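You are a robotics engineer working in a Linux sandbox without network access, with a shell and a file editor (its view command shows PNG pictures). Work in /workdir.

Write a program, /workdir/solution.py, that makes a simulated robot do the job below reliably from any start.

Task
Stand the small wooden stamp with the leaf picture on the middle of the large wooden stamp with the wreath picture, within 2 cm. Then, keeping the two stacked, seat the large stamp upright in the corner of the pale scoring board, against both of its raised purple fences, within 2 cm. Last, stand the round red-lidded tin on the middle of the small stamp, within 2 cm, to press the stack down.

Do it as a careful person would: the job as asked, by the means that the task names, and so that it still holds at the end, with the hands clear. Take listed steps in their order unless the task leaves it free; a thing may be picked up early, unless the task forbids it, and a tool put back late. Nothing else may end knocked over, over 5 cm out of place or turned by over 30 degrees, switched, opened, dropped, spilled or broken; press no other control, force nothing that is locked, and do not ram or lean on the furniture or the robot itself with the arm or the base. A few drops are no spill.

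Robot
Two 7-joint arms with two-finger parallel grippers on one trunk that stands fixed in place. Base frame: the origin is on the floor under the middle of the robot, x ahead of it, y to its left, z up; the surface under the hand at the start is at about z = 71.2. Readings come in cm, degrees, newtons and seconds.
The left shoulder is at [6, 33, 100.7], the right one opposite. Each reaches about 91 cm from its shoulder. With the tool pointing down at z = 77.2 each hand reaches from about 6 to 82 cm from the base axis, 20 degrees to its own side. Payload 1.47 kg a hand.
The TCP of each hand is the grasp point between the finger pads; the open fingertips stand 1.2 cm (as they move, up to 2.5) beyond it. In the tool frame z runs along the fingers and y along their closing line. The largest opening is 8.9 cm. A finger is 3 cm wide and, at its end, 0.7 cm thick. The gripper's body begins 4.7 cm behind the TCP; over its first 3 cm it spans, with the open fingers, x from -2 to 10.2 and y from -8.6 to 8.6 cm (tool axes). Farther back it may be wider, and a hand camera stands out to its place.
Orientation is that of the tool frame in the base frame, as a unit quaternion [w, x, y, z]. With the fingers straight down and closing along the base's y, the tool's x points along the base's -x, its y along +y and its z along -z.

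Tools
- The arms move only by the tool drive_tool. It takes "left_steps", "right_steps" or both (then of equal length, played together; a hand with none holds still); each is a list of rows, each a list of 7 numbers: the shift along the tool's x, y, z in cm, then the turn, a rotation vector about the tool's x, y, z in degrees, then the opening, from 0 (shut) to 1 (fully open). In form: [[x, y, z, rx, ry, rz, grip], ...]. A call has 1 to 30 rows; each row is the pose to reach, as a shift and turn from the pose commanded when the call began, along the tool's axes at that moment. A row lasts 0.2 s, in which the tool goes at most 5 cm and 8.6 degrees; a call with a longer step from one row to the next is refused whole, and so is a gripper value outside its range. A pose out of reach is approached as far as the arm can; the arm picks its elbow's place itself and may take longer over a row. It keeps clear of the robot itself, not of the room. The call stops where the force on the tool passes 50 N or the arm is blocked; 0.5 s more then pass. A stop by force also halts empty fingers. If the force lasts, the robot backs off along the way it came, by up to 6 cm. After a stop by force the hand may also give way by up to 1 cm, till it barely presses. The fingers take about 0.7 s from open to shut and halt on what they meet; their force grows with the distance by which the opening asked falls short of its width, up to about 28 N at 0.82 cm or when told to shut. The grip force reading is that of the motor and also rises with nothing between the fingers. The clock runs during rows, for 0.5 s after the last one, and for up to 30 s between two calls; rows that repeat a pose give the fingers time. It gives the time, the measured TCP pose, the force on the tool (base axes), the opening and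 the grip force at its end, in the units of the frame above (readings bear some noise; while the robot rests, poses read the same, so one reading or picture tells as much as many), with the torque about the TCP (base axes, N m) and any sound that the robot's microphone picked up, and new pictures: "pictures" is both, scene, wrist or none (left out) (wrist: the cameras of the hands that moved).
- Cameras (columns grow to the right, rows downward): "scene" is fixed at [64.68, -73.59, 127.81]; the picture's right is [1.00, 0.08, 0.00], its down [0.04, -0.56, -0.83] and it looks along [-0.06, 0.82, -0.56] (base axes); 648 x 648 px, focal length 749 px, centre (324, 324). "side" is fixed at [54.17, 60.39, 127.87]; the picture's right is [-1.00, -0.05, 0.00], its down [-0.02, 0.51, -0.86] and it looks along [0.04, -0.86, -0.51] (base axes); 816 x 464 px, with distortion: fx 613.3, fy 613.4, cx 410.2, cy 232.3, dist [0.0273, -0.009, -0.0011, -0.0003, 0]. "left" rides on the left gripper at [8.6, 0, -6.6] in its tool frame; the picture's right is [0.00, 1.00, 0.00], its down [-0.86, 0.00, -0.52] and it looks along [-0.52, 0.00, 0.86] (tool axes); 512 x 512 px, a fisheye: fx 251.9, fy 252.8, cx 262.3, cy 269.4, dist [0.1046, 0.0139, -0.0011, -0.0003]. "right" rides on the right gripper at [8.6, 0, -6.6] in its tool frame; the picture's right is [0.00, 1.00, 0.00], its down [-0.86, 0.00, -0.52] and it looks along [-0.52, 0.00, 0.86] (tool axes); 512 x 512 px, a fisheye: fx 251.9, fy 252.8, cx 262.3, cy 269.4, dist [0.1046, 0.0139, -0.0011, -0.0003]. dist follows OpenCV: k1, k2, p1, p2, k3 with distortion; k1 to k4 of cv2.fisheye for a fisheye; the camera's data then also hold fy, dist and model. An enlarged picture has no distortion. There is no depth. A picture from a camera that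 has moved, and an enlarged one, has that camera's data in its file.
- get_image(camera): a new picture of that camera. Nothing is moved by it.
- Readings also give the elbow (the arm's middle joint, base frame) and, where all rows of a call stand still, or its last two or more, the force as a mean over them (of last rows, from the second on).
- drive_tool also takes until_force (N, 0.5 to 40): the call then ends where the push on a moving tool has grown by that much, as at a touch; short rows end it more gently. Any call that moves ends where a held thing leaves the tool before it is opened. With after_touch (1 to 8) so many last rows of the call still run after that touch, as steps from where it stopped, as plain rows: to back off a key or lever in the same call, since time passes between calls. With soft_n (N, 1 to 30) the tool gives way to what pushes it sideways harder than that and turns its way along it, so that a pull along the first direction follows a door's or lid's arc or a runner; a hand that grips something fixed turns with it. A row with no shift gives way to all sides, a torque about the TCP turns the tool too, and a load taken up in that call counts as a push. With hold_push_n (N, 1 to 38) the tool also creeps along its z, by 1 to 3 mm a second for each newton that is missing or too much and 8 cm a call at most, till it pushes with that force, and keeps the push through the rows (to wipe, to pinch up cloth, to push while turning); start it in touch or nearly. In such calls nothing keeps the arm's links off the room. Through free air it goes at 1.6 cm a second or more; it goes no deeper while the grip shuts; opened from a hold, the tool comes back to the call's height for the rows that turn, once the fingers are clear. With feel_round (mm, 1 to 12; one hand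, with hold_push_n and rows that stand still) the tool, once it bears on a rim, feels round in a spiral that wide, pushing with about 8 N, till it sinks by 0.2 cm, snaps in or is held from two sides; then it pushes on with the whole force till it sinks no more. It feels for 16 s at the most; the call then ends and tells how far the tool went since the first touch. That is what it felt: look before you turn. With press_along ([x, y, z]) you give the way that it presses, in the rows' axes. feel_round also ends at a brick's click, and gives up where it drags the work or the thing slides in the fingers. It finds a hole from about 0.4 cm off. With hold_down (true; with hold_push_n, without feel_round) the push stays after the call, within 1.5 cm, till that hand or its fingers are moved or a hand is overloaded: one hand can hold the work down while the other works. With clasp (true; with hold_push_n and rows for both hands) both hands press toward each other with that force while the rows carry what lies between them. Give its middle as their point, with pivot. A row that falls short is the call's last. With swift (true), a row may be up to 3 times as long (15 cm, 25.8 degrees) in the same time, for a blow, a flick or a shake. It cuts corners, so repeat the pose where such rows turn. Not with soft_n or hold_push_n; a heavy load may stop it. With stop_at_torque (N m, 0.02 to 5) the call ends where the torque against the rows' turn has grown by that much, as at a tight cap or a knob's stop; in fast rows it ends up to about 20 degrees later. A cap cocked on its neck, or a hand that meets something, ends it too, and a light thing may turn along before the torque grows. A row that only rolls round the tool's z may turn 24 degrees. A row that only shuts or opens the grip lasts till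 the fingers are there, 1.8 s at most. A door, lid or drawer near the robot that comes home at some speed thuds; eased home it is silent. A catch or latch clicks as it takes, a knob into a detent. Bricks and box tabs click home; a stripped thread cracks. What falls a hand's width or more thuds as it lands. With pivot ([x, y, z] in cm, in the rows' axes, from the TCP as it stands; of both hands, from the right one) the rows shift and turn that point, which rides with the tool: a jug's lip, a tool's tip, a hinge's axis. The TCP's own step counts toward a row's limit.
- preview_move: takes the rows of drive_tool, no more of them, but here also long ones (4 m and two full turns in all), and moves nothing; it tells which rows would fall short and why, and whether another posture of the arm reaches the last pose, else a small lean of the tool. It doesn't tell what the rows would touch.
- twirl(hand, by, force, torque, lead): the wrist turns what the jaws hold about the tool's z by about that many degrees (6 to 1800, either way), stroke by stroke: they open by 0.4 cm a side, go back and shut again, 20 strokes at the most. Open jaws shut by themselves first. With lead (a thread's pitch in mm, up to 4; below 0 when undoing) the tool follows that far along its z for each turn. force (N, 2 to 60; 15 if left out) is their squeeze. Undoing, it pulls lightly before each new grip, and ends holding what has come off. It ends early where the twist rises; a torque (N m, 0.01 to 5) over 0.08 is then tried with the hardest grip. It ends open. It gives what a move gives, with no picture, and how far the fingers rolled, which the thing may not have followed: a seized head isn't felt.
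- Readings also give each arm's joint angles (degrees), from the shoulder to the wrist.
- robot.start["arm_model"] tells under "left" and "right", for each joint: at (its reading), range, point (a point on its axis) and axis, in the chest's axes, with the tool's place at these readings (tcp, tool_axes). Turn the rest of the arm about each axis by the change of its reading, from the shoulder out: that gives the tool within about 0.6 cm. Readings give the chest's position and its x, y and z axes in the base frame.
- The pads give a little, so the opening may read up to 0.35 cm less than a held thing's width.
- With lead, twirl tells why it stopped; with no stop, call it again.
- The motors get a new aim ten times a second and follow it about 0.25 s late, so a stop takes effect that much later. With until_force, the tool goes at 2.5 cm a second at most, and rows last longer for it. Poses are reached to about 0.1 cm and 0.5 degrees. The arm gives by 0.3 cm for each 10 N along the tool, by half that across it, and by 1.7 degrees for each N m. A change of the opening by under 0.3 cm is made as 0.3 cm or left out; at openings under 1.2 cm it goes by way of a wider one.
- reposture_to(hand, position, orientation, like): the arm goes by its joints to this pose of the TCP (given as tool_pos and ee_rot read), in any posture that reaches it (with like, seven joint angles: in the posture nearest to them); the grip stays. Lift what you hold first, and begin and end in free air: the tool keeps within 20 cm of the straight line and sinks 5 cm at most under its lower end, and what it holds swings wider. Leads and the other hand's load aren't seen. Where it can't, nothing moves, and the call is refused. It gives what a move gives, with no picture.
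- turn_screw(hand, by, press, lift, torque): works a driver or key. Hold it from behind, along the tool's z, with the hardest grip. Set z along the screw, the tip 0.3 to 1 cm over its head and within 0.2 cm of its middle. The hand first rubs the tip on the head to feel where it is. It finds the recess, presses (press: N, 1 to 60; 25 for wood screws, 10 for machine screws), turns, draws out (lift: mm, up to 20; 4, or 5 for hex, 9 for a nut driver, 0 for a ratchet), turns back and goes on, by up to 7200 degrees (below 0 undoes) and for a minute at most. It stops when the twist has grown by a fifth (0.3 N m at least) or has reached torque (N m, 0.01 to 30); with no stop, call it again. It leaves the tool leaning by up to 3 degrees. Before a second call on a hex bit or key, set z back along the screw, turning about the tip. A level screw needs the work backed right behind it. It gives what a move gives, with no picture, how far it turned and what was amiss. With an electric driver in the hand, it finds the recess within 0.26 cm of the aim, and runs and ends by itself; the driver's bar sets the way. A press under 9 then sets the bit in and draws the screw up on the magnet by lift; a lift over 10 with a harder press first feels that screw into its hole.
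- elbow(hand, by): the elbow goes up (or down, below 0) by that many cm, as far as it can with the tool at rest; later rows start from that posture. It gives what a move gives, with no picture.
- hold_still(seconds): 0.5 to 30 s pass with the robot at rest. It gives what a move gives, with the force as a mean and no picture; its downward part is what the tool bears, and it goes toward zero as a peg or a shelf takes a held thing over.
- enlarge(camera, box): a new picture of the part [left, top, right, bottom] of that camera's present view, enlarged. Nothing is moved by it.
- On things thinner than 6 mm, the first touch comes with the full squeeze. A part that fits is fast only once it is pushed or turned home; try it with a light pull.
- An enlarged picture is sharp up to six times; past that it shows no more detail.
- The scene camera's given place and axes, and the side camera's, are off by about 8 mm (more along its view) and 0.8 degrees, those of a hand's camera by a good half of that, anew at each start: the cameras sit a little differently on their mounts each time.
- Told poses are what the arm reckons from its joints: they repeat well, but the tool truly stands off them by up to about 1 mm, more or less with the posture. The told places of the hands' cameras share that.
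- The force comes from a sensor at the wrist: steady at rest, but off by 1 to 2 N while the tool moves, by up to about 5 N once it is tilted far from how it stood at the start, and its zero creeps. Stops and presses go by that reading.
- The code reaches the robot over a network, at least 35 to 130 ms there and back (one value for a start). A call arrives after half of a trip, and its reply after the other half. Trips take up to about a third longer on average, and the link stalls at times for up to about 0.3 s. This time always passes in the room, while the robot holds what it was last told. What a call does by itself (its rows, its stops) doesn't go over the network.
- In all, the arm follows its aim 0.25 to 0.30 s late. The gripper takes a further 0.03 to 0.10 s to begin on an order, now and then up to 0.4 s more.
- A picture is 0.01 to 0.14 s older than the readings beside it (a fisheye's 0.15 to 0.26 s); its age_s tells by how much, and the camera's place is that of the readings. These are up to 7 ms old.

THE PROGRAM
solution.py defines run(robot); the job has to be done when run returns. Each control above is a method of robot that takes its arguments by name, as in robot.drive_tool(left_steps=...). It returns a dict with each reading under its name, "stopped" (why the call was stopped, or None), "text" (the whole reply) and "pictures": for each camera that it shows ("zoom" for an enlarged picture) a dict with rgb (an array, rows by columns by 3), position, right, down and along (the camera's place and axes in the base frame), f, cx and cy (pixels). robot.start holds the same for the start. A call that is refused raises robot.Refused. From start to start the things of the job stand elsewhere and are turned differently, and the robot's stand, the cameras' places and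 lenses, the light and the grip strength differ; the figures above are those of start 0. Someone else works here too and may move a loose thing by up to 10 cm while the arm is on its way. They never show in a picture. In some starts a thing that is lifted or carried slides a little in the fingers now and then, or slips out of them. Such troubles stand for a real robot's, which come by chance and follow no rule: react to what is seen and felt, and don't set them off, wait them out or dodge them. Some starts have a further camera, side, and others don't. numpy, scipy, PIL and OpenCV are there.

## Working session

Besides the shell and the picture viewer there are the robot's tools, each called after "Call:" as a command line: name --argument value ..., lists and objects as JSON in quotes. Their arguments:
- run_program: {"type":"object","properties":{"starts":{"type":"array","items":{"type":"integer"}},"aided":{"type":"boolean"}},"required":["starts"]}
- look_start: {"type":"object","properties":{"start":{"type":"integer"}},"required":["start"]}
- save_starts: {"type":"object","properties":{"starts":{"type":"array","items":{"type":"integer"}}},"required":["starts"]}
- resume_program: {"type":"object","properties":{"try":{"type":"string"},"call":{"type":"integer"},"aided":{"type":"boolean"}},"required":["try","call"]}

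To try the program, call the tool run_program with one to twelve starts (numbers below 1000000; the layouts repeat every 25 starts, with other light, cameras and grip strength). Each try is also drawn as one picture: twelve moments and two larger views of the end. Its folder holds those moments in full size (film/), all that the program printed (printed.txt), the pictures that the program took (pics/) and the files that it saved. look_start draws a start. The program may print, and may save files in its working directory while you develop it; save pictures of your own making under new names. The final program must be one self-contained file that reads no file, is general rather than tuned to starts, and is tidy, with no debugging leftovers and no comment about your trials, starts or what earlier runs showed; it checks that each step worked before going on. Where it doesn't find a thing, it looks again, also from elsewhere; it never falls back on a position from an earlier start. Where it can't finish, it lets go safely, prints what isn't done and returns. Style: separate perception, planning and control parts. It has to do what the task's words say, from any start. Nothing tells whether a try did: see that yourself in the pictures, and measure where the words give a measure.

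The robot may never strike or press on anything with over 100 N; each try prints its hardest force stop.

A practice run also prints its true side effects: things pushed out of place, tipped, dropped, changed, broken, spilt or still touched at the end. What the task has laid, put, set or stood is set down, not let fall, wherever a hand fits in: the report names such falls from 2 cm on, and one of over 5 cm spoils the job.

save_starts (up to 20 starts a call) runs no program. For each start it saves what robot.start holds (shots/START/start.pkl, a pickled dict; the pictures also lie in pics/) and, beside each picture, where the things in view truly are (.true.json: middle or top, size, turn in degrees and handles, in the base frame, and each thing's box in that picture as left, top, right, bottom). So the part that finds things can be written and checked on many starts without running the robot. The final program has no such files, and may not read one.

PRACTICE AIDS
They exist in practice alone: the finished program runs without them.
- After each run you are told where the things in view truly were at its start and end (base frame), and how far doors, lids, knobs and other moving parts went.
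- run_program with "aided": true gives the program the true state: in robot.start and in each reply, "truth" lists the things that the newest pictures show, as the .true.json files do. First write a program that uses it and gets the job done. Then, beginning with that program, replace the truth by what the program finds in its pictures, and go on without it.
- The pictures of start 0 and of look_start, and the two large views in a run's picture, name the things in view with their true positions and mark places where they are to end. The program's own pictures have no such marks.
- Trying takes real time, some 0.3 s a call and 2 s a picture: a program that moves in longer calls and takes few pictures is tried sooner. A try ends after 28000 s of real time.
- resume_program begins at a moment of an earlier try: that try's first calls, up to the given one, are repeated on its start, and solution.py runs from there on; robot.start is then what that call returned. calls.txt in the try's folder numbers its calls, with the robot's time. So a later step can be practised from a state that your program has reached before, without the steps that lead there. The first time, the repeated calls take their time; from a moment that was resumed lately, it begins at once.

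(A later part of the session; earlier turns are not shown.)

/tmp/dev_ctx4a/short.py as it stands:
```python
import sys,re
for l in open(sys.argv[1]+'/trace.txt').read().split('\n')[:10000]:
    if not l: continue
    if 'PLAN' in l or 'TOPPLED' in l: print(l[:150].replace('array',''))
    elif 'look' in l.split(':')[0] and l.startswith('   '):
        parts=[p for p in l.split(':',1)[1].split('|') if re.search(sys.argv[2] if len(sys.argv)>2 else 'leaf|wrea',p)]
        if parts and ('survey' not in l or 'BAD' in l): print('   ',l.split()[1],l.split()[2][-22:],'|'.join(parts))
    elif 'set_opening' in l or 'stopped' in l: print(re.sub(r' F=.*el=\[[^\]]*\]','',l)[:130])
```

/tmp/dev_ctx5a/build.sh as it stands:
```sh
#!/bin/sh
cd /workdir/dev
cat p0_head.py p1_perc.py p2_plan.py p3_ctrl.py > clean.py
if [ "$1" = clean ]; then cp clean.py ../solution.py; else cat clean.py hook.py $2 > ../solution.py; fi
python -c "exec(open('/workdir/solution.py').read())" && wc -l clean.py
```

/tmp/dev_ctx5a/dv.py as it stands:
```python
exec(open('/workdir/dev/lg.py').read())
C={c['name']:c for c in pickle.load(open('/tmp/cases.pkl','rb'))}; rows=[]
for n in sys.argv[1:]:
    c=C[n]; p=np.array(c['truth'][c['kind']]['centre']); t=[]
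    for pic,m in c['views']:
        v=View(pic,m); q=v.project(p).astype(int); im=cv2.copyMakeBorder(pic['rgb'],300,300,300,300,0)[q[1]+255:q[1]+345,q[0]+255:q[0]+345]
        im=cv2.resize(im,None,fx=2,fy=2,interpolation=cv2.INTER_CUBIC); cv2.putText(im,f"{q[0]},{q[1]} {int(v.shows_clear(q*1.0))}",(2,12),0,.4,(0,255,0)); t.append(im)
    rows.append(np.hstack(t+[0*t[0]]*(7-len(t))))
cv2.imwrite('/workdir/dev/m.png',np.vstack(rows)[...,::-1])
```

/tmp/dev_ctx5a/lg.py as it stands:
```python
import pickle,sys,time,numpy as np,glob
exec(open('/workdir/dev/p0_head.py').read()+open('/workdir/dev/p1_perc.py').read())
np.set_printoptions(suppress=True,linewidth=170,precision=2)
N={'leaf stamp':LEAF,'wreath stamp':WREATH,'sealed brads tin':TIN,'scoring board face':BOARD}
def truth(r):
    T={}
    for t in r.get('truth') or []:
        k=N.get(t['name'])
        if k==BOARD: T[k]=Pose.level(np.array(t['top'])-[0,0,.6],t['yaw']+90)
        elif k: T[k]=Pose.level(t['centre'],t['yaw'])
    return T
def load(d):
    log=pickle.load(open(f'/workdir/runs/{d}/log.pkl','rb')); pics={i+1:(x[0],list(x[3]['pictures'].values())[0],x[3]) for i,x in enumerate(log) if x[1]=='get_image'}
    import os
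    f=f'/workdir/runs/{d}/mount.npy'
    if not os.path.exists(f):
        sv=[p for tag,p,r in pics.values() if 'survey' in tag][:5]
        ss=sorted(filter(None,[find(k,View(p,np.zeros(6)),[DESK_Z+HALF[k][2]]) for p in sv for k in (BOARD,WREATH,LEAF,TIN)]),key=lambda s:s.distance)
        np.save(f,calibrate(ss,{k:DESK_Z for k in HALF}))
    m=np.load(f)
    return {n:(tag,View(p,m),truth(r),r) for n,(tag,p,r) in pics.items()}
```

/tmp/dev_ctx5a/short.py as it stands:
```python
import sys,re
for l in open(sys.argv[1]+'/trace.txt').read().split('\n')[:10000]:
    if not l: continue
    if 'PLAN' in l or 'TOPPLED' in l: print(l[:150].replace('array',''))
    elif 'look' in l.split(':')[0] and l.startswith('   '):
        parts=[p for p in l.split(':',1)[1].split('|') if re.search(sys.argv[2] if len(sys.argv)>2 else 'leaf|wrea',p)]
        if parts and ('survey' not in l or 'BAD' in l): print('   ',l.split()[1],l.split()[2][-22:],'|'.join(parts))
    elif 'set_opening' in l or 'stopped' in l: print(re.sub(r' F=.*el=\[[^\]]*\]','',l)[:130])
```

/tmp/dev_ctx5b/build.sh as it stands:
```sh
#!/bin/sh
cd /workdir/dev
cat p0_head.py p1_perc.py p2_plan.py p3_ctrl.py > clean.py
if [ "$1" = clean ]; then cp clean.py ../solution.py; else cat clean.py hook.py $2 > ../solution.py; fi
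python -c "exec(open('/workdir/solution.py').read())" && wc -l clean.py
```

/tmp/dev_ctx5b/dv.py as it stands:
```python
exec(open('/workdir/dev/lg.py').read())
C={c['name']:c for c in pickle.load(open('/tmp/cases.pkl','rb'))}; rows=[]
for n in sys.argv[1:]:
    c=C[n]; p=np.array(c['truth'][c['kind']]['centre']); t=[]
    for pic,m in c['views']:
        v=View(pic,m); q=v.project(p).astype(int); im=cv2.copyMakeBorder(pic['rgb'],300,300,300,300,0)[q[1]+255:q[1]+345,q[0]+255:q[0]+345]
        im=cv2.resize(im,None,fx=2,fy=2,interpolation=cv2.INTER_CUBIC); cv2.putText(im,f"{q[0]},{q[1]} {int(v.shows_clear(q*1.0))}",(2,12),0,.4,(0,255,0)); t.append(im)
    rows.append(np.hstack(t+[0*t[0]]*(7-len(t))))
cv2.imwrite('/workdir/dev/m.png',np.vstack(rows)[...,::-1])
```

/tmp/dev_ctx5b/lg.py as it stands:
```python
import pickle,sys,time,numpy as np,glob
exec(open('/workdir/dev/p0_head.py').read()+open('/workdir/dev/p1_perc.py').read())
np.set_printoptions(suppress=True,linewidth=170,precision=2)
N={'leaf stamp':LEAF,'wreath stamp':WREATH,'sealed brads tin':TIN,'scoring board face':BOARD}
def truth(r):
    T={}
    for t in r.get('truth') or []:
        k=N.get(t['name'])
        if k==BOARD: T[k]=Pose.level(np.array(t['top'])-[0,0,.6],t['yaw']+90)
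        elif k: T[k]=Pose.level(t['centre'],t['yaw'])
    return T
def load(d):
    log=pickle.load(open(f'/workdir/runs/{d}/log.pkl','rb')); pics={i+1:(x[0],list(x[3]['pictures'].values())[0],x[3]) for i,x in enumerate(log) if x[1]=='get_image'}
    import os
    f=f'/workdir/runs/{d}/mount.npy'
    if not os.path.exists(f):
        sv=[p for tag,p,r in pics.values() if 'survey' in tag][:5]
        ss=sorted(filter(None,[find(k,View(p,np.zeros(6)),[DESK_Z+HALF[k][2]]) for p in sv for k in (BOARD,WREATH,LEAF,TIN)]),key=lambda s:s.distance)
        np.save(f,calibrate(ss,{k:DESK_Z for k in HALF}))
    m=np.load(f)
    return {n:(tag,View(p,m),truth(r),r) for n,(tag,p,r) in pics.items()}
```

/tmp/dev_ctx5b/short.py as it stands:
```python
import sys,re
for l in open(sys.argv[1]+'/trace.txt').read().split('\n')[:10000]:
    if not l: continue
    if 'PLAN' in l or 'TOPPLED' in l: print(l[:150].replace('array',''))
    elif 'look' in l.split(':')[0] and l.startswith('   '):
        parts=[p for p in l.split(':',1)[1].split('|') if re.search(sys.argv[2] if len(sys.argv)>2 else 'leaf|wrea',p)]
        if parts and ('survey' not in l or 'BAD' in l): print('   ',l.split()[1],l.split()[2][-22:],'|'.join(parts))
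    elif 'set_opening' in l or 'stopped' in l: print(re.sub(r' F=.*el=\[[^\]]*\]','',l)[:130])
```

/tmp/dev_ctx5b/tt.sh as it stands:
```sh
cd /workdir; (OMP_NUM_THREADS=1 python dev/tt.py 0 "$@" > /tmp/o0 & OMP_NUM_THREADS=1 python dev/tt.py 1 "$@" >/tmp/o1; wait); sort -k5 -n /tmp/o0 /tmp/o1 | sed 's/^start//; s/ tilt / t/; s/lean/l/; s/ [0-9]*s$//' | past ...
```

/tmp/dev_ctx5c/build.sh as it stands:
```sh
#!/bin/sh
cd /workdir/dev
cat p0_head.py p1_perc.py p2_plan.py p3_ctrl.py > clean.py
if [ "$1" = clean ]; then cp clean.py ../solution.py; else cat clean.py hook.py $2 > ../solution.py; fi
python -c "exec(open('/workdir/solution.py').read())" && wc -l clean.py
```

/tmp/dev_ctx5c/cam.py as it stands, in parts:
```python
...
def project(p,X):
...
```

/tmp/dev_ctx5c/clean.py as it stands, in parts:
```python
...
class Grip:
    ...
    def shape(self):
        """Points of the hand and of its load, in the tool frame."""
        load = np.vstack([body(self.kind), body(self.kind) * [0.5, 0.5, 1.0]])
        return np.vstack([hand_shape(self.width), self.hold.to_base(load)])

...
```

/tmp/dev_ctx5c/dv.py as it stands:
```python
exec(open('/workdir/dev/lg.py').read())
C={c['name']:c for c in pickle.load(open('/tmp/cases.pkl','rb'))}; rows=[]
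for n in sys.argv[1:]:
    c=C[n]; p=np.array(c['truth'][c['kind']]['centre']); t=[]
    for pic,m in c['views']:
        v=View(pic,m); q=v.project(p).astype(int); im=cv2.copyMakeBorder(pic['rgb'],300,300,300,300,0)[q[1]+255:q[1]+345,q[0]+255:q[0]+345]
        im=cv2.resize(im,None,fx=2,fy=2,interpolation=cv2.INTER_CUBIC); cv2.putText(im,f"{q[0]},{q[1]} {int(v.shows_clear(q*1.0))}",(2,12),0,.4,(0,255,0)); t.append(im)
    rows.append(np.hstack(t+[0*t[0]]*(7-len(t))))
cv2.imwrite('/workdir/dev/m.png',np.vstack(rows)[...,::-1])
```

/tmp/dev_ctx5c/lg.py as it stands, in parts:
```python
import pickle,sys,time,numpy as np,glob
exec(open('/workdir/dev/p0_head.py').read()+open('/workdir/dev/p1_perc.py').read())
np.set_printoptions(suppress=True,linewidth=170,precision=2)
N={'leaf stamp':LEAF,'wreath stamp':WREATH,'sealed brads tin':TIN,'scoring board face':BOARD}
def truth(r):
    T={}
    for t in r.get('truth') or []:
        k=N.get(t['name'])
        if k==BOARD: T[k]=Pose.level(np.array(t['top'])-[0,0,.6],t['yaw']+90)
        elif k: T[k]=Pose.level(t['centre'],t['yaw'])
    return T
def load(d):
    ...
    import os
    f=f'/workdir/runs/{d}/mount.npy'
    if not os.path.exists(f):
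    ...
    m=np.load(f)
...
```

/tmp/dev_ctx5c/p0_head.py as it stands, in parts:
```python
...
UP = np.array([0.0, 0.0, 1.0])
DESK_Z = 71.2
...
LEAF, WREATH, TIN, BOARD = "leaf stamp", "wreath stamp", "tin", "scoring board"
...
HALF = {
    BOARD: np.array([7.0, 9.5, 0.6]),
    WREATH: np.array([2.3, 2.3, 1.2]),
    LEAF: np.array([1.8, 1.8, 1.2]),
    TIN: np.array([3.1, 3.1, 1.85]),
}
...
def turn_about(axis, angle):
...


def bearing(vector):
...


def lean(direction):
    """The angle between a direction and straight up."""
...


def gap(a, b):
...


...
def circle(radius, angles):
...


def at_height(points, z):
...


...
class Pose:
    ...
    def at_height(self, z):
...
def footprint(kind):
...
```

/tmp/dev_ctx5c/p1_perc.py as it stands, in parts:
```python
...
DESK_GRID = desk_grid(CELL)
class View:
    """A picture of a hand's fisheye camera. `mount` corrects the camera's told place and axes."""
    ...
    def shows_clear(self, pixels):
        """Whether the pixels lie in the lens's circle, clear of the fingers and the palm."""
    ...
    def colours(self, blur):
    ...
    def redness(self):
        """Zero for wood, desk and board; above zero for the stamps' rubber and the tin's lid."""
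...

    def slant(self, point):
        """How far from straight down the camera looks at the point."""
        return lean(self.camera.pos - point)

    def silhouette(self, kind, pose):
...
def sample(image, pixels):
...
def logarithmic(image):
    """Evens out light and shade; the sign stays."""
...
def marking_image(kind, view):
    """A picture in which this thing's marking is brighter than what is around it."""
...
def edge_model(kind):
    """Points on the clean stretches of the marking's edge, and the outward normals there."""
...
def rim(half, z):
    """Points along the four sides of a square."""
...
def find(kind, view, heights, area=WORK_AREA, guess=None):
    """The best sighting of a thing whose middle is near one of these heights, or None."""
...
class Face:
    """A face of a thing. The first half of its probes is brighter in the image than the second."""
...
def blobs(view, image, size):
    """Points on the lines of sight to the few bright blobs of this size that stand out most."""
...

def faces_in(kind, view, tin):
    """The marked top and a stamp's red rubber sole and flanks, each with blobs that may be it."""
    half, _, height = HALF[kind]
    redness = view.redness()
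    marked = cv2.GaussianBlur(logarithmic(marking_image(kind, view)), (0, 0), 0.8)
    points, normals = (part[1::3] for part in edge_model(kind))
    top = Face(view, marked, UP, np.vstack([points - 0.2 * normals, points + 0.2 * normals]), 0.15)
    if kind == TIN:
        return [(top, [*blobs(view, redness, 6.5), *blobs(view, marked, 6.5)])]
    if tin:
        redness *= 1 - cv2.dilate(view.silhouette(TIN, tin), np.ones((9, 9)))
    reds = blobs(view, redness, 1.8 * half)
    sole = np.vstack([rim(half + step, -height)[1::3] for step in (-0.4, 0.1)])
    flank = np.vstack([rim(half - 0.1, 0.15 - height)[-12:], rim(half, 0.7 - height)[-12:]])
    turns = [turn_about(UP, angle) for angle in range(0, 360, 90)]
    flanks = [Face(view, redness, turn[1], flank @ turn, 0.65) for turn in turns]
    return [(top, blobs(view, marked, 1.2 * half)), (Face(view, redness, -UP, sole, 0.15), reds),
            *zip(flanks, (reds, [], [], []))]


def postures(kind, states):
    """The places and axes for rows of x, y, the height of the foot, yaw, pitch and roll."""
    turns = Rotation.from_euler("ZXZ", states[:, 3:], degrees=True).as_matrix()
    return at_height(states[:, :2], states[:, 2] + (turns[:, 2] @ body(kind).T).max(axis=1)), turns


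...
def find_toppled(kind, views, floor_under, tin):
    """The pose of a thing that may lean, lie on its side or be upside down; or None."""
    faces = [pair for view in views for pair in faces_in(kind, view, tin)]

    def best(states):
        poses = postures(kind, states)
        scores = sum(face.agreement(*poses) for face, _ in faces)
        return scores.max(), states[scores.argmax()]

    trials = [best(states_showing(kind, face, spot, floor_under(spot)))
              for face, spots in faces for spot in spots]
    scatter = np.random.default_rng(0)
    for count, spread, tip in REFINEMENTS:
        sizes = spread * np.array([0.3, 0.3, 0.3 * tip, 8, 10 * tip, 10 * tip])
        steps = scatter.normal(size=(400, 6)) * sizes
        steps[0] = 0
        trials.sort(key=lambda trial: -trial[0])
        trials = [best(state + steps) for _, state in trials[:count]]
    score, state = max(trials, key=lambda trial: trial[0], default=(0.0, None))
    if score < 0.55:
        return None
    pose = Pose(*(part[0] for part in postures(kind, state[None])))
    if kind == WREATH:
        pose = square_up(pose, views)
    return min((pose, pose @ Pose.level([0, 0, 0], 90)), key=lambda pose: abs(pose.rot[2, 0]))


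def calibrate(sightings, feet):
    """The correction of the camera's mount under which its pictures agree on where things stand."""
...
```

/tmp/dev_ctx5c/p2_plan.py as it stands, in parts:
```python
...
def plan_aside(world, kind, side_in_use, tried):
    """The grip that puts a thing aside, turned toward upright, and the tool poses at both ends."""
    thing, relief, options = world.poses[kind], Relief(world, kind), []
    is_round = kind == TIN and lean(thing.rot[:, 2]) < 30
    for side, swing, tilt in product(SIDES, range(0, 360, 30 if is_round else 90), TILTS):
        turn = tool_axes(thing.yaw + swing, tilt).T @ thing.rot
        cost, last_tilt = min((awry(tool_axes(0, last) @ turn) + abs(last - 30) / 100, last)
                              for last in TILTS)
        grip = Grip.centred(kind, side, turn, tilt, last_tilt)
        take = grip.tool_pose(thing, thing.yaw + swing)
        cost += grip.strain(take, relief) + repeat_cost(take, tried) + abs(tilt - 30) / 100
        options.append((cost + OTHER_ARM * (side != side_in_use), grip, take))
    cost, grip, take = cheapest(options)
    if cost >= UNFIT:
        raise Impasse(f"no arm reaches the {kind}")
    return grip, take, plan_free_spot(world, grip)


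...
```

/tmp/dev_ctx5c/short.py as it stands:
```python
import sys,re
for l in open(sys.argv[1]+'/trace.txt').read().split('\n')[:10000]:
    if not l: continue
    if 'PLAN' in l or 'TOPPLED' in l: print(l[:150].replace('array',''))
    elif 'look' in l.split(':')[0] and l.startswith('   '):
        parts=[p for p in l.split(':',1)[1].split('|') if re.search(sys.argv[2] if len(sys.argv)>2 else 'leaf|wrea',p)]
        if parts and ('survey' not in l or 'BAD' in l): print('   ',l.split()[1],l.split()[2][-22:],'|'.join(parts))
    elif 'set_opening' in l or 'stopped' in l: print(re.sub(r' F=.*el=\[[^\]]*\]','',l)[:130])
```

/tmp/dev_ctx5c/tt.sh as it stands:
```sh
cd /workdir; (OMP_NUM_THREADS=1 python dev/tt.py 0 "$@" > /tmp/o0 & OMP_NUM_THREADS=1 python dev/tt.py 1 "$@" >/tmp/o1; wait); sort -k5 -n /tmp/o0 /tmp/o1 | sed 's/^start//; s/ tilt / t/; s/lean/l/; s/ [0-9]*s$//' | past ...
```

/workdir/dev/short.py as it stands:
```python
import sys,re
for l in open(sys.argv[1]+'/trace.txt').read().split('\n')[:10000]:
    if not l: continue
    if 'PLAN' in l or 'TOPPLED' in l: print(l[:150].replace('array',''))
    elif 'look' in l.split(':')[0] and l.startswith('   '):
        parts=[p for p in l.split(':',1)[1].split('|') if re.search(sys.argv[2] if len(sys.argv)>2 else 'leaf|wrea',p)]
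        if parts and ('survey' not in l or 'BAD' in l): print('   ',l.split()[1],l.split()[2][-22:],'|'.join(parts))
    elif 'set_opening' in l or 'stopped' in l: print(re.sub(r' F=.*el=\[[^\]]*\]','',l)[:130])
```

View /workdir/runs/018_start112/film.png

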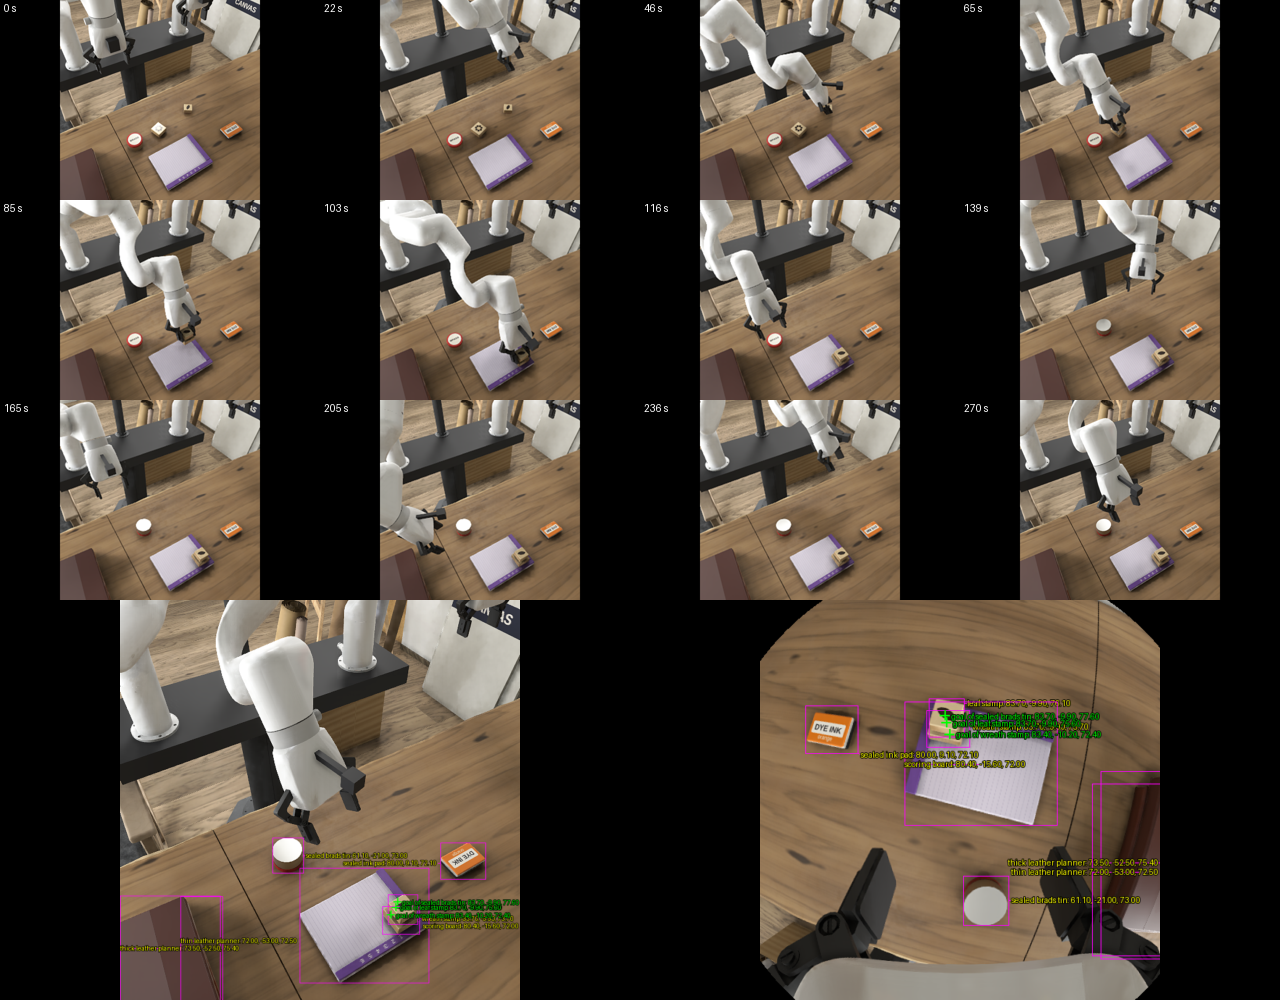

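```bash
cd /workdir; sed -n 58,85p runs/018_start112/calls.txt | tr '\n' ';'; ls runs/018_start112/pics | tr '\n' ' '; ls runs/018_start112/film
```

```text
58 111.0 s preview_move;59 113.5 s drive_tool;60 113.5 s get_image;61 115.9 s drive_tool;62 119.6 s drive_tool;63 119.6 s get_image;64 122.5 s drive_tool;65 126.2 s drive_tool;66 127.6 s drive_tool;67 129.6 s drive_tool;68 129.7 s preview_move;69 131.1 s drive_tool;70 131.2 s get_image;71 132.8 s preview_move;72 134.4 s drive_tool;73 134.4 s get_image;74 136.2 s preview_move;75 138.6 s drive_tool;76 138.7 s get_image;77 138.8 s preview_move;78 141.6 s drive_tool;79 141.7 s get_image;80 141.8 s preview_move;81 144.2 s drive_tool;82 144.3 s get_image;83 144.3 s preview_move;84 147.4 s drive_tool;85 147.4 s get_image;000_left.json 000_left.png 000_right.json 000_right.png 000_scene.json 000_scene.png 000_side.json 000_side.png 006_right.json 006_right.png 010_right.json 010_right.png 013_right.json 013_right.png 016_right.json 016_right.png 020_right.json 020_right.png 024_right.json 024_right.png 028_right.json 028_right.png 032_right.json 032_right.png 034_right.json 034_right.png 043_right.json 043_right.png 047_right.json 047_right.png 051_right.json 051_right.png 055_right.json 055_right.png 057_right.json 057_right.png 072_right.json 072_right.png 075_right.json 075_right.png 079_right.json 079_right.png 088_right.json 088_right.png 091_right.json 091_right.png 095_right.json 095_right.png 098_right.json 098_right.png 101_right.json 101_right.png 105_right.json 105_right.png 108_right.json 108_right.png 111_right.json 111_right.png 115_right.json 115_right.png 118_right.json 118_right.png 122_right.json 122_right.png 125_right.json 125_right.png 128_right.json 128_right.png 131_right.json 131_right.png 135_right.json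 135_right.png 138_right.json 138_right.png 142_right.json 142_right.png 145_right.json 145_right.png 148_right.json 148_right.png 151_right.json 151_right.png 155_right.json 155_right.png 158_right.json 158_right.png 161_right.json 161_right.png 165_right.json 165_right.png 168_right.json 168_right.png 171_right.json 171_right.png 174_right.json 174_right.png 177_right.json 177_right.png 181_right.json 181_right.png 184_right.json 184_right.png 187_right.json 187_right.png 191_right.json 191_right.png 194_right.json 194_right.png 197_right.json 197_right.png 200_right.json 200_right.png 203_right.json 203_right.png 207_right.json 207_right.png 00_0s.png
01_22s.png
02_46s.png
03_65s.png
04_85s.png
05_103s.png
06_116s.png
07_139s.png
08_165s.png
09_205s.png
10_236s.png
11_270s.png
```

```bash
cd /workdir/dev; cat runs 2>/dev/null; cat ../runs/018_start112/pics/098_right.json | head -c 700; cat > /tmp/t2.py <<'EOF'
exec(open('/workdir/dev/lg.py').read())
import json
from PIL import Image
d='/workdir/runs/018_start112/pics/'
def pic(f):
    j=json.load(open(f[:-4]+'.json')); j['rgb']=np.array(Image.open(f).convert('RGB')); return j
F=sorted(glob.glob(d+'*_right.png'))[1:]
P=[pic(f) for f in F]
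ss=sorted(filter(None,[find(k,View(p,np.zeros(6)),[DESK_Z+HALF[k][2]]) for p in P[:5] for k in (BOARD,WREATH,LEAF,TIN)]),key=lambda s:s.distance)
m=calibrate(ss,{k:DESK_Z for k in HALF}); print(m)
idx={int(f[-13:-10]):p for f,p in zip(F,P)}
groups={'a':[95,98,101,105,108,111,115],'b':[118,122,125,128,131],'c':[142,145,148,151,155,158,161]}
C=pickle.load(open('/tmp/cases.pkl','rb')); C=[c for c in C if '112' not in c['name'][:13]]
T={TIN:dict(centre=[61.1,-21.0,73.05],tilt=180,yaw=0)}
for g,ns in groups.items(): C.append(dict(name=f'018_start112:{g}',kind=TIN,views=[(idx[n],m) for n in ns],truth=T,board=(np.array([80.4,-15.6,71.8]),0)))
pickle.dump(C,open('/tmp/cases.pkl','wb'))
for c in C:
    if c['kind']==TIN and c['truth'][TIN]['tilt']==180:
        ctr=np.array(c['truth'][TIN]['centre'])
        for v in c['views']:
            v=View(*v)
            if v.slant(ctr)>30 and v.shows_clear(v.project(ctr)) and gap(ctr,v.camera.pos)<28:
                a=bearing(v.camera.pos-ctr); zs=np.arange(-1,2.3,.2)
                pts=np.array([at_height(circle(3.1,a+np.arange(-30,31,10)),z-1.85)+ctr for z in zs])
                print(c['name'],round(v.slant(ctr)),sample(v.redness(),v.project(pts)).mean(axis=1).round(1))
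print(zs)
EOF
python /tmp/t2.py; python dv.py 018_start112:a 018_start112:b 018_start112:c
```

```text
{"position": [84.58, -23.92, 93.46], "right": [-0.6421, -0.7666, -0.0013], "down": [-0.7403, 0.6195, 0.2613], "along": [-0.1994, 0.1688, -0.9653], "f": 251.9, "cx": 262.3, "cy": 269.4, "fy": 252.8, "dist": [0.1046, 0.0139, -0.0011, -0.0003], "model": "fisheye", "age_s": 0.235}[-0.22  0.14  0.19 -0.44  0.23  0.37]
016_start33:280 36 [0.  0.  0.  0.  0.1 0.4 1.1 1.9 2.2 2.3 2.1 1.4 0.6 0.1 0.  0.  0. ]
016_start33:295 38 [0.  0.  0.  0.  0.  0.1 0.3 0.9 1.7 2.  2.1 1.8 1.1 0.4 0.1 0.  0. ]
016_start33:322 36 [0.  0.  0.  0.  0.2 0.7 1.5 2.1 2.3 2.3 1.9 1.1 0.4 0.1 0.  0.  0. ]
016_start33:337 38 [0.  0.  0.  0.  0.  0.1 0.4 1.  1.7 2.  2.  1.7 0.9 0.3 0.1 0.  0. ]
016_start33:364 36 [0.  0.  0.  0.  0.1 0.4 1.1 1.9 2.3 2.3 2.1 1.4 0.5 0.1 0.  0.  0. ]
018_start112:a 39 [0.  0.  0.  0.  0.2 0.7 1.4 1.9 2.1 1.7 1.  0.3 0.  0.  0.  0.  0. ]
018_start112:a 33 [0.  0.  0.  0.  0.1 0.3 0.6 1.  1.3 1.2 0.9 0.4 0.1 0.  0.  0.  0. ]
018_start112:c 39 [0.  0.  0.  0.  0.1 0.5 1.1 1.8 2.1 1.9 1.2 0.5 0.1 0.  0.  0.  0. ]
018_start112:c 33 [0.  0.  0.  0.  0.  0.2 0.5 0.9 1.2 1.3 1.  0.6 0.2 0.  0.  0.  0. ]
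[-1.  -0.8 -0.6 -0.4 -0.2 -0.   0.2  0.4  0.6  0.8  1.   1.2  1.4  1.6  1.8  2.   2.2]
```

View /workdir/dev/m.png

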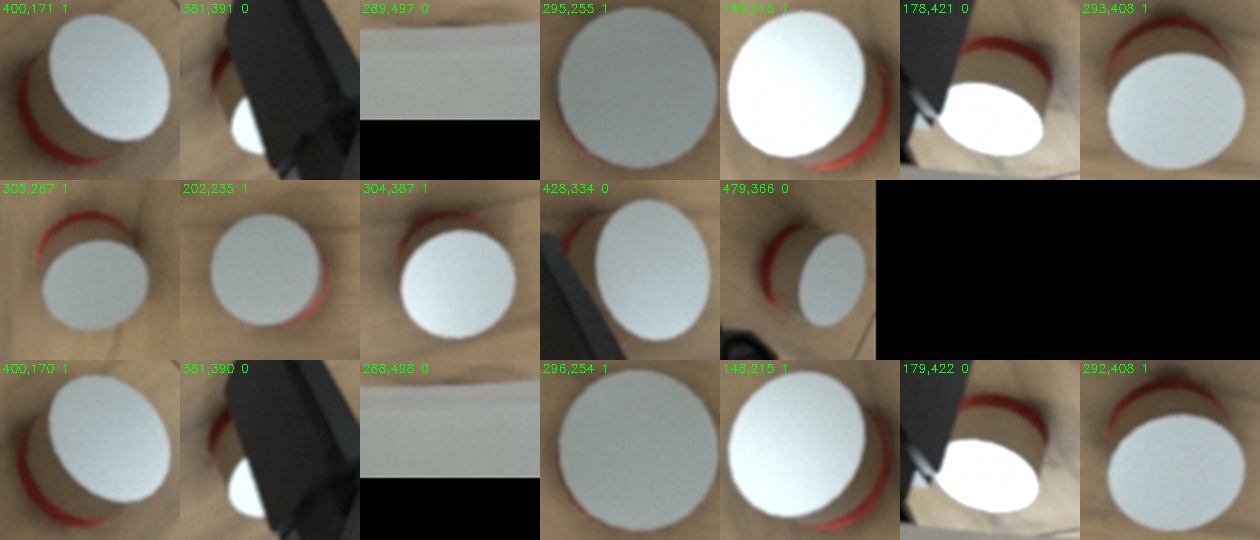

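```bash
cd /workdir/dev; python - <<'EOF'
p=open('p1_perc.py').read()
old='''    if kind == TIN:
        return [(top, [*blobs(view, redness, 6.5), *blobs(view, marked, 6.5)])]
'''
new='''    if kind == TIN:
        greyness = view.greyness()
        rings = [at_height(circle(radius, np.arange(0, 360, 15)), -height) for radius in (2.8, 3.25)]
        return [(top, [*blobs(view, redness, 6.5), *blobs(view, marked, 6.5)]),
                (Face(view, greyness, -UP, np.vstack(rings), 0.15), blobs(view, greyness, 6.5))]
'''
assert old in p
p=p.replace(old,new)
p=p.replace('''    def slant(self, point):''','''    def greyness(self):
        """High for the tin's bare metal; lower for the pale purple board, and lowest for wood."""
        red, green, blue = np.add(self.colours(0.8), 5)
        return -np.log(np.maximum(np.maximum(red, blue) / green - 1, 0) + 0.03)

    def slant(self, point):''')
open('p1_perc.py','w').write(p)
EOF
echo "$(cat /tmp/tins) 18_112:a 18_112:b 18_112:c" > /tmp/tins; time sh tt.sh $(cat /tmp/tins)
cat > /tmp/t3.py <<'EOF'
exec(open('/workdir/dev/lg.py').read())
C={c['name']:c for c in pickle.load(open('/tmp/cases.pkl','rb'))}; rows=[]
for n,k in (('016_start33:280',3),('016_start33:295',1),('018_start112:a',3),('015_start33:234',3),('016_start25:447',6),('016_start7:365',6),('015_start38:72',6),('015_start41:57',6)):
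    v=View(*C[n]['views'][k]); rows.append(cv2.resize(np.clip((v.greyness()-1)*100,0,255).astype(np.uint8),(350,350)))
cv2.imwrite('/workdir/dev/m.png',np.vstack([np.hstack(rows[:4]),np.hstack(rows[4:])]))
EOF
python /tmp/t3.py
```

```text
16_25:447 7 tin t0 s=2.84 e=0.04 l=1 y=	15_33:234 7 tin t33 s=0.78 e=0.75 l=33 y= BAD
15_33:249 5 tin t33 s=1.27 e=0.25 l=35 y=	15_33:273 7 tin t33 s=1.82 e=0.12 l=33 y=
15_33:288 5 tin t33 s=1.35 e=0.31 l=34 y=	15_33:312 7 tin t33 s=1.74 e=0.15 l=33 y=
16_33:280 7 tin t180 NONE 0.36	16_33:295 5 tin t180 s=0.71 e=0.55 l=170 y= BAD
16_33:322 7 tin t180 NONE 0.38	16_33:337 5 tin t180 s=0.80 e=0.54 l=167 y= BAD
16_33:364 7 tin t180 NONE 0.35	18_112:a 7 tin t180 s=2.59 e=0.11 l=179 y=
18_112:b 5 tin t180 s=1.72 e=0.04 l=180 y=	18_112:c 7 tin t180 s=2.55 e=0.21 l=179 y=
real	0m35.039s
user	0m46.742s
sys	0m2.836s
```

View /workdir/dev/m.png

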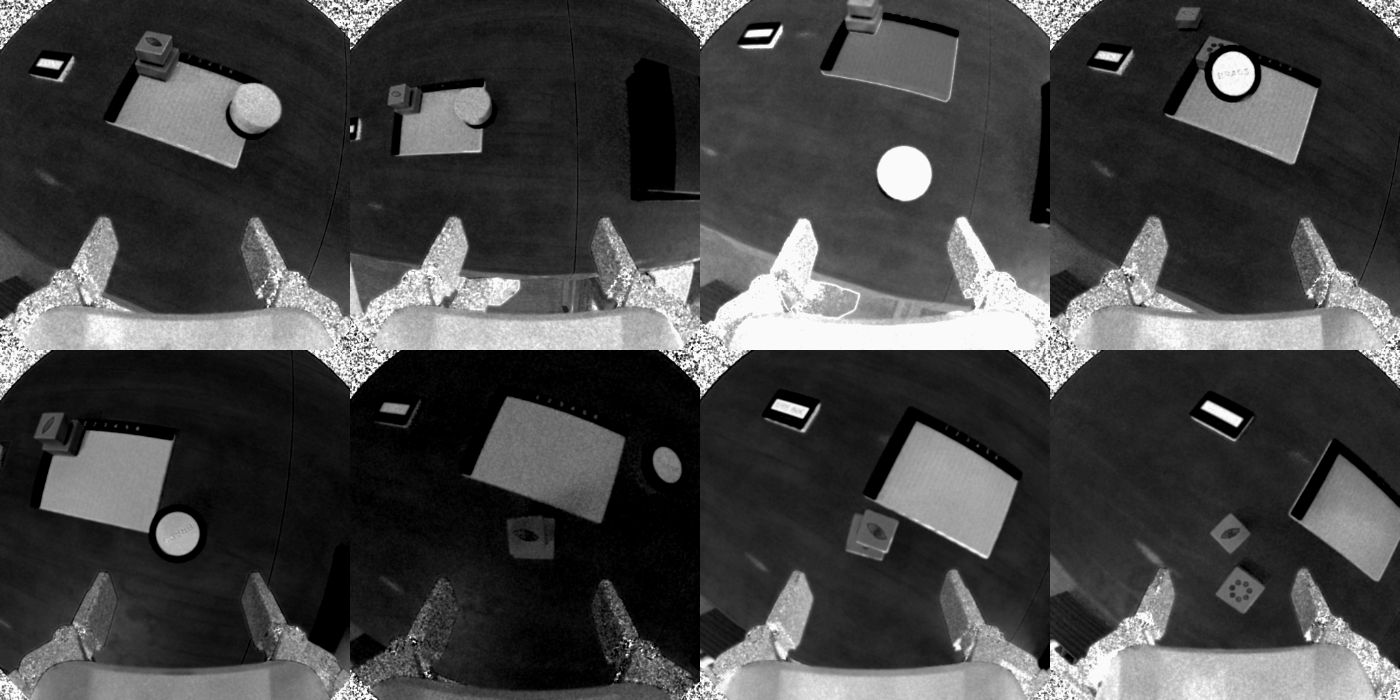

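```bash
cd /workdir/dev; python - <<'EOF'
p=open('p1_perc.py').read()
a=p.index('def faces_in('); b=p.index('def postures(')
p=p[:a]+'''def top_face(kind, view):
    marked = cv2.GaussianBlur(logarithmic(marking_image(kind, view)), (0, 0), 0.8)
    points, normals = (part[1::3] for part in edge_model(kind))
    return Face(view, marked, UP, np.vstack([points - 0.2 * normals, points + 0.2 * normals]), 0.15)


def all_round(face, count, spots):
    """The face and its turned copies all round the thing; the blobs go with the first."""
    turns = [turn_about(UP, 360 * k / count) for k in range(count)]
    return [(replace(face, normal=face.normal @ turn, probes=face.probes @ turn), [] if k else spots)
            for k, turn in enumerate(turns)]


def stamp_faces(kind, view, tin):
    """The picture on top and the red rubber's sole and flanks, each with blobs that may be it."""
    half, _, height = HALF[kind]
    top, redness = top_face(kind, view), view.redness()
    if tin:
        redness *= 1 - cv2.dilate(view.silhouette(TIN, tin), np.ones((9, 9)))
    reds = blobs(view, redness, 1.8 * half)
    sole = np.vstack([rim(half + step, -height)[1::3] for step in (-0.4, 0.1)])
    flank = np.vstack([rim(half - 0.1, 0.15 - height)[-12:], rim(half, 0.7 - height)[-12:]])
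    return [(top, blobs(view, top.image, 1.2 * half)), (Face(view, redness, -UP, sole, 0.15), reds),
            *all_round(Face(view, redness, np.array([0.0, 1.0, 0.0]), flank, 0.65), 4, reds)]


def tin_faces(view):
    """The label, the bare base and the lid's rim as seen from below, each with blobs that may be it."""
    half, _, height = HALF[TIN]
    top, redness, greyness = top_face(TIN, view), view.redness(), view.greyness()
    reds = blobs(view, redness, 6.5)
    base = np.vstack([at_height(footprint(TIN) * scale, -height) for scale in (0.9, 1.05)])
    arc = circle(half, np.arange(60, 121, 12))
    lid = np.vstack([at_height(arc, height - depth) for depth in (0.45, 0.85, -0.3, 1.6)])
    return [(top, [*reds, *blobs(view, top.image, 6.5)]),
            (Face(view, greyness, -UP, base, 0.15), blobs(view, greyness, 6.5)),
            *all_round(Face(view, redness, np.array([0.0, 0.7, -0.7]), lid, 0.72), 6, reds)]


'''+p[b:]
p=p.replace("    faces = [pair for view in views for pair in faces_in(kind, view, tin)]","    faces = [pair for view in views\n             for pair in (tin_faces(view) if kind == TIN else stamp_faces(kind, view, tin))]")
open('p1_perc.py','w').write(p)
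EOF
time sh tt.sh $(cat /tmp/tins) 16_25:76 15_25:170 16_7:142 16_7:77 15_31:160
```

```text
16_25:447 7 tin t0 s=2.84 e=0.04 l=1 y=	15_31:160 7 wrea t30 s=3.05 e=0.08 l=31 y=-6
15_33:234 7 tin t33 s=0.78 e=0.75 l=33 y= BAD	15_33:249 5 tin t33 s=1.27 e=0.25 l=35 y=
15_33:273 7 tin t33 s=1.82 e=0.12 l=33 y=	15_33:288 5 tin t33 s=1.35 e=0.31 l=34 y=
15_33:312 7 tin t33 s=1.74 e=0.15 l=33 y=	16_25:76 7 wrea t63 s=1.48 e=0.52 l=78 y= BAD
15_25:170 5 leaf t90 s=1.06 e=0.15 l=93 y=	16_7:142 7 leaf t90 s=1.76 e=0.11 l=91 y=
16_33:280 7 tin t180 s=1.32 e=0.34 l=179 y=	16_33:295 5 tin t180 s=2.12 e=0.09 l=176 y=
16_33:322 7 tin t180 s=1.32 e=0.25 l=177 y=	16_33:337 5 tin t180 s=1.95 e=0.25 l=178 y=
16_33:364 7 tin t180 s=1.37 e=0.34 l=179 y=	16_7:77 7 leaf t180 s=2.02 e=0.24 l=178 y=
18_112:a 7 tin t180 s=3.50 e=0.09 l=179 y=	18_112:b 5 tin t180 s=2.23 e=0.07 l=179 y=
18_112:c 7 tin t180 s=3.46 e=0.15 l=180 y=	
real	1m7.010s
user	1m31.693s
sys	0m3.239s
```

```bash
cd /workdir/dev; python - <<'EOF'
p=open('p2_plan.py').read()
old="is_round = kind == TIN and lean(thing.rot[:, 2]) < 30"
assert old in p
p=p.replace(old,"is_round = kind == TIN and not 30 < lean(thing.rot[:, 2]) < 150")
open('p2_plan.py','w').write(p)
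EOF
./build.sh; awk 'length>100 {print FILENAME":"FNR": "$0}' p?_*.py
```

```text
1451 clean.py
p1_perc.py:371:     return [(replace(face, normal=face.normal @ turn, probes=face.probes @ turn), [] if k else spots)
p1_perc.py:389:     """The label, the bare base and the lid's rim as seen from below, each with blobs that may be it."""
```

Call:
run_program --starts '[112]' --aided true

```text
start 112: the program ran to its end; ended at 147 s after 76 calls; force stops 0; side effects: none; picture: runs/019_start112/film.png
truly, at the start (base frame, cm): leaf stamp middle [61.9, 0.5, 72.4], turned -124.0 degrees; wreath stamp middle [64.9, -16.2, 72.4], turned 18.0 degrees; scoring board face top [80.0, -15.9, 72.4], turned -90.0 degrees; sealed brads tin middle [65.3, -27.0, 73.0], turned 89.0 degrees; scoring board middle [80.0, -15.9, 72.0], turned -90.0 degrees; thick leather planner middle [73.5, -52.5, 75.4], turned -93.0 degrees; thin leather planner middle [72.0, -53.0, 72.5], turned -91.0 degrees
truly, at the end (base frame, cm): leaf stamp middle [83.6, -10.0, 76.1], turned 179.0 degrees; wreath stamp middle [83.6, -10.0, 73.7], turned 0.0 degrees; scoring board face top [80.2, -15.6, 72.4], turned -90.0 degrees; sealed brads tin middle [83.7, -9.9, 79.1], turned 96.0 degrees; scoring board middle [80.2, -15.6, 72.0], turned -90.0 degrees; sealed ink pad middle [80.0, 9.1, 72.1], turned -90.0 degrees; middle desk unit top drawer middle [63.4, 45.5, 60.3], slid to 0.0 (shut 0.0, open 31.3); thick leather planner middle [73.5, -52.5, 75.4], turned -93.0 degrees
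truly, parts that move: middle desk unit top drawer slides from 0 (shut) to 313 (open) mm: 0 at the start, 0 to 0 on the way, 0 at the end
All three steps are done.
```

```bash
cd /workdir/dev; cat > noclutter.py <<'EOF'

def map_clutter(views, things): return np.zeros(DESK_GRID.shape[:2])
EOF
python - <<'EOF'
p=open('p1_perc.py').read()
p=p.replace("probes=face.probes @ turn), [] if k else spots)\n            for k, turn in enumerate(turns)]","probes=face.probes @ turn),\n             [] if k else spots) for k, turn in enumerate(turns)]")
p=p.replace("The label, the bare base and the lid's rim as seen from below, each with blobs that may be it.","The label, the bare base and the lid's rim seen past it, each with blobs that may be it.")
open('p1_perc.py','w').write(p)
EOF
./build.sh dev noclutter.py; grep -n "_dropping\|free_hand" ../runs/016_start33/trace.txt | tail -3 | cut -c1-120; sed -n 250,256p ../runs/016_start33/calls.txt
```

```text
1451 clean.py
188:251 _dropping>set_opening t=390.3 r p=[72.01, -8.08, 83.99] o=6.87 g=0.1 F=[0.3, -0.1, -0.3] q=[-29, 75, 80, 91, -10
189:252 free_hand>let_go>set_opening t=391.7 r p=[72.01, -8.08, 83.99] o=8.67 g=0.1 F=[0.4, 0.1, -0.2] q=[-29, 75, 80, 9
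190:253 free_hand>let_go>rise_to>move t=393.7 r p=[71.99, -8.11, 90.04] o=8.67 g=0.1 F=[0.1, -0.1, -0.1] q=[-30, 71, 85,
250 388.8 s drive_tool
251 390.3 s drive_tool
252 391.7 s drive_tool
253 393.7 s drive_tool
254 393.8 s preview_move
255 395.2 s drive_tool
256 395.3 s get_image
```

Call:
resume_program --try "runs/018_start112" --call 67 --aided true

```text
start 112: the program ran to its end; ended at 392 s after 174 calls; force stops 0; side effects: none; picture: runs/020_start112/film.png
truly, at the start (base frame, cm): leaf stamp middle [61.9, 0.5, 72.4], turned -124.0 degrees; wreath stamp middle [64.9, -16.2, 72.4], turned 18.0 degrees; scoring board face top [80.0, -15.9, 72.4], turned -90.0 degrees; sealed brads tin middle [65.3, -27.0, 73.0], turned 89.0 degrees; scoring board middle [80.0, -15.9, 72.0], turned -90.0 degrees; thick leather planner middle [73.5, -52.5, 75.4], turned -93.0 degrees; thin leather planner middle [72.0, -53.0, 72.5], turned -91.0 degrees
truly, at the end (base frame, cm): leaf stamp middle [83.7, -9.9, 76.1], turned -180.0 degrees; wreath stamp middle [83.8, -9.9, 73.7], turned 0.0 degrees; scoring board face top [80.4, -15.6, 72.4], turned -90.0 degrees; sealed brads tin middle [83.6, -9.8, 79.1], turned 33.0 degrees; scoring board middle [80.4, -15.6, 72.0], turned -90.0 degrees; sealed ink pad middle [80.0, 9.1, 72.1], turned -90.0 degrees; middle desk unit top drawer middle [63.4, 45.5, 60.3], slid to 0.0 (shut 0.0, open 31.3); thick leather planner middle [73.5, -52.5, 75.4], turned -93.0 degrees
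truly, parts that move: middle desk unit top drawer slides from 0 (shut) to 313 (open) mm: 0 at the start, 0 to 0 on the way, 0 at the end
Putting the tin aside.
Putting the tin aside.
All three steps are done.
```

```bash
cd /workdir; python dev/short.py runs/020_start112 tin | cut -c1-190
```

```text
   TOPPLED 39 7 leaf stamp ([84.0, -9.9, 75.8], 88, 3) truth (([83.7, -9.9, 76.1]), -180.0, 0)
   TOPPLED 54 5 wreath stamp None truth (([83.7, -9.9, 73.7]), 0.0, 0)
   TOPPLED 54 5 tin ([61.2, -20.6, 72.3], 25, 179) truth (([ 61.1, -21. ,  73. ]), 173.0, 180)
   TOPPLED 78 7 tin ([61.6, -21.0, 72.8], 144, 179) truth (([ 61.1, -21. ,  73. ]), 173.0, 180)
   PLAN tin right -25>60 h 54>12 to [59.7, -21.3, 74.7]
83 put_aside>pick_up>set_opening t=242.7 r p=[61.78, -20.93, 74.1] o=6.2 g=25.9 
87 put_aside>leave_on_free_spot>set_down>feel t=259.0 r p=[59.74, -21.23, 75.13] o=6.16 g=24.8 stopped in row 30 (right hand): the
88 put_aside>let_go>set_opening t=260.4 r p=[59.74, -21.22, 75.13] o=8.04 g=0.0 
   TOPPLED 116 7 tin ([59.8, -19.8, 74.5], 102, 103) truth (([ 60.1, -19.6,  74.3]), 102.0, 90)
   PLAN tin right -25>60 h 12>15 to [59.2, -18.9, 74.3]
121 put_aside>pick_up>set_opening t=306.2 r p=[60.18, -19.75, 74.36] o=6.04 g=25.5 
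126 put_aside>leave_on_free_spot>set_down>feel t=324.2 r p=[59.2, -18.95, 73.54] o=6.04 g=24.8 stopped in row 9 (right hand): the 
127 put_aside>let_go>set_opening t=325.6 r p=[59.2, -18.95, 73.54] o=8.0 g=0.2 
    131 ws_from>pictures_from:  tin [59.8, -19.1, 73.0] e=[0.3, 0.0, 0.0] y=0
   TOPPLED 155 7 leaf stamp ([84.0, -9.9, 76.1], -90, 4) truth (([83.7, -9.9, 76.1]), -180.0, 0)
   PLAN tin right 30>30 h 44>16 to [84.0, -10.0, 80.5]
    158 pick_up>confirm>look:  tin [59.9, -18.9, 73.0] e=[0.4, 0.2, 0.0] y=0
    161 pick_up>confirm>look:  tin [59.8, -18.9, 73.0] e=[0.3, 0.2, 0.0] y=0
162 pick_up>set_opening t=367.7 r p=[59.77, -19.08, 74.49] o=6.08 g=25.3 
    164 _goal>check_load>look:  tin [76.3, -12.5, 77.2] e=[0.3, -0.1, -0.5] y=0
    166 _goal>check_load>look:  tin [83.8, -9.9, 82.6] e=[0.2, -0.1, -0.6] y=0
169 set_down>feel t=387.1 r p=[83.77, -9.7, 80.57] o=6.04 g=24.7 stopped in row 8 (right hand): the force on the tool changed by a
170 let_go>set_opening t=388.5 r p=[83.77, -9.7, 80.58] o=8.0 g=0.1 
    174 ws_from>pictures_from:  tin [84.1, -9.7, 79.0] e=[0.5, 0.1, -0.0] y=0
```

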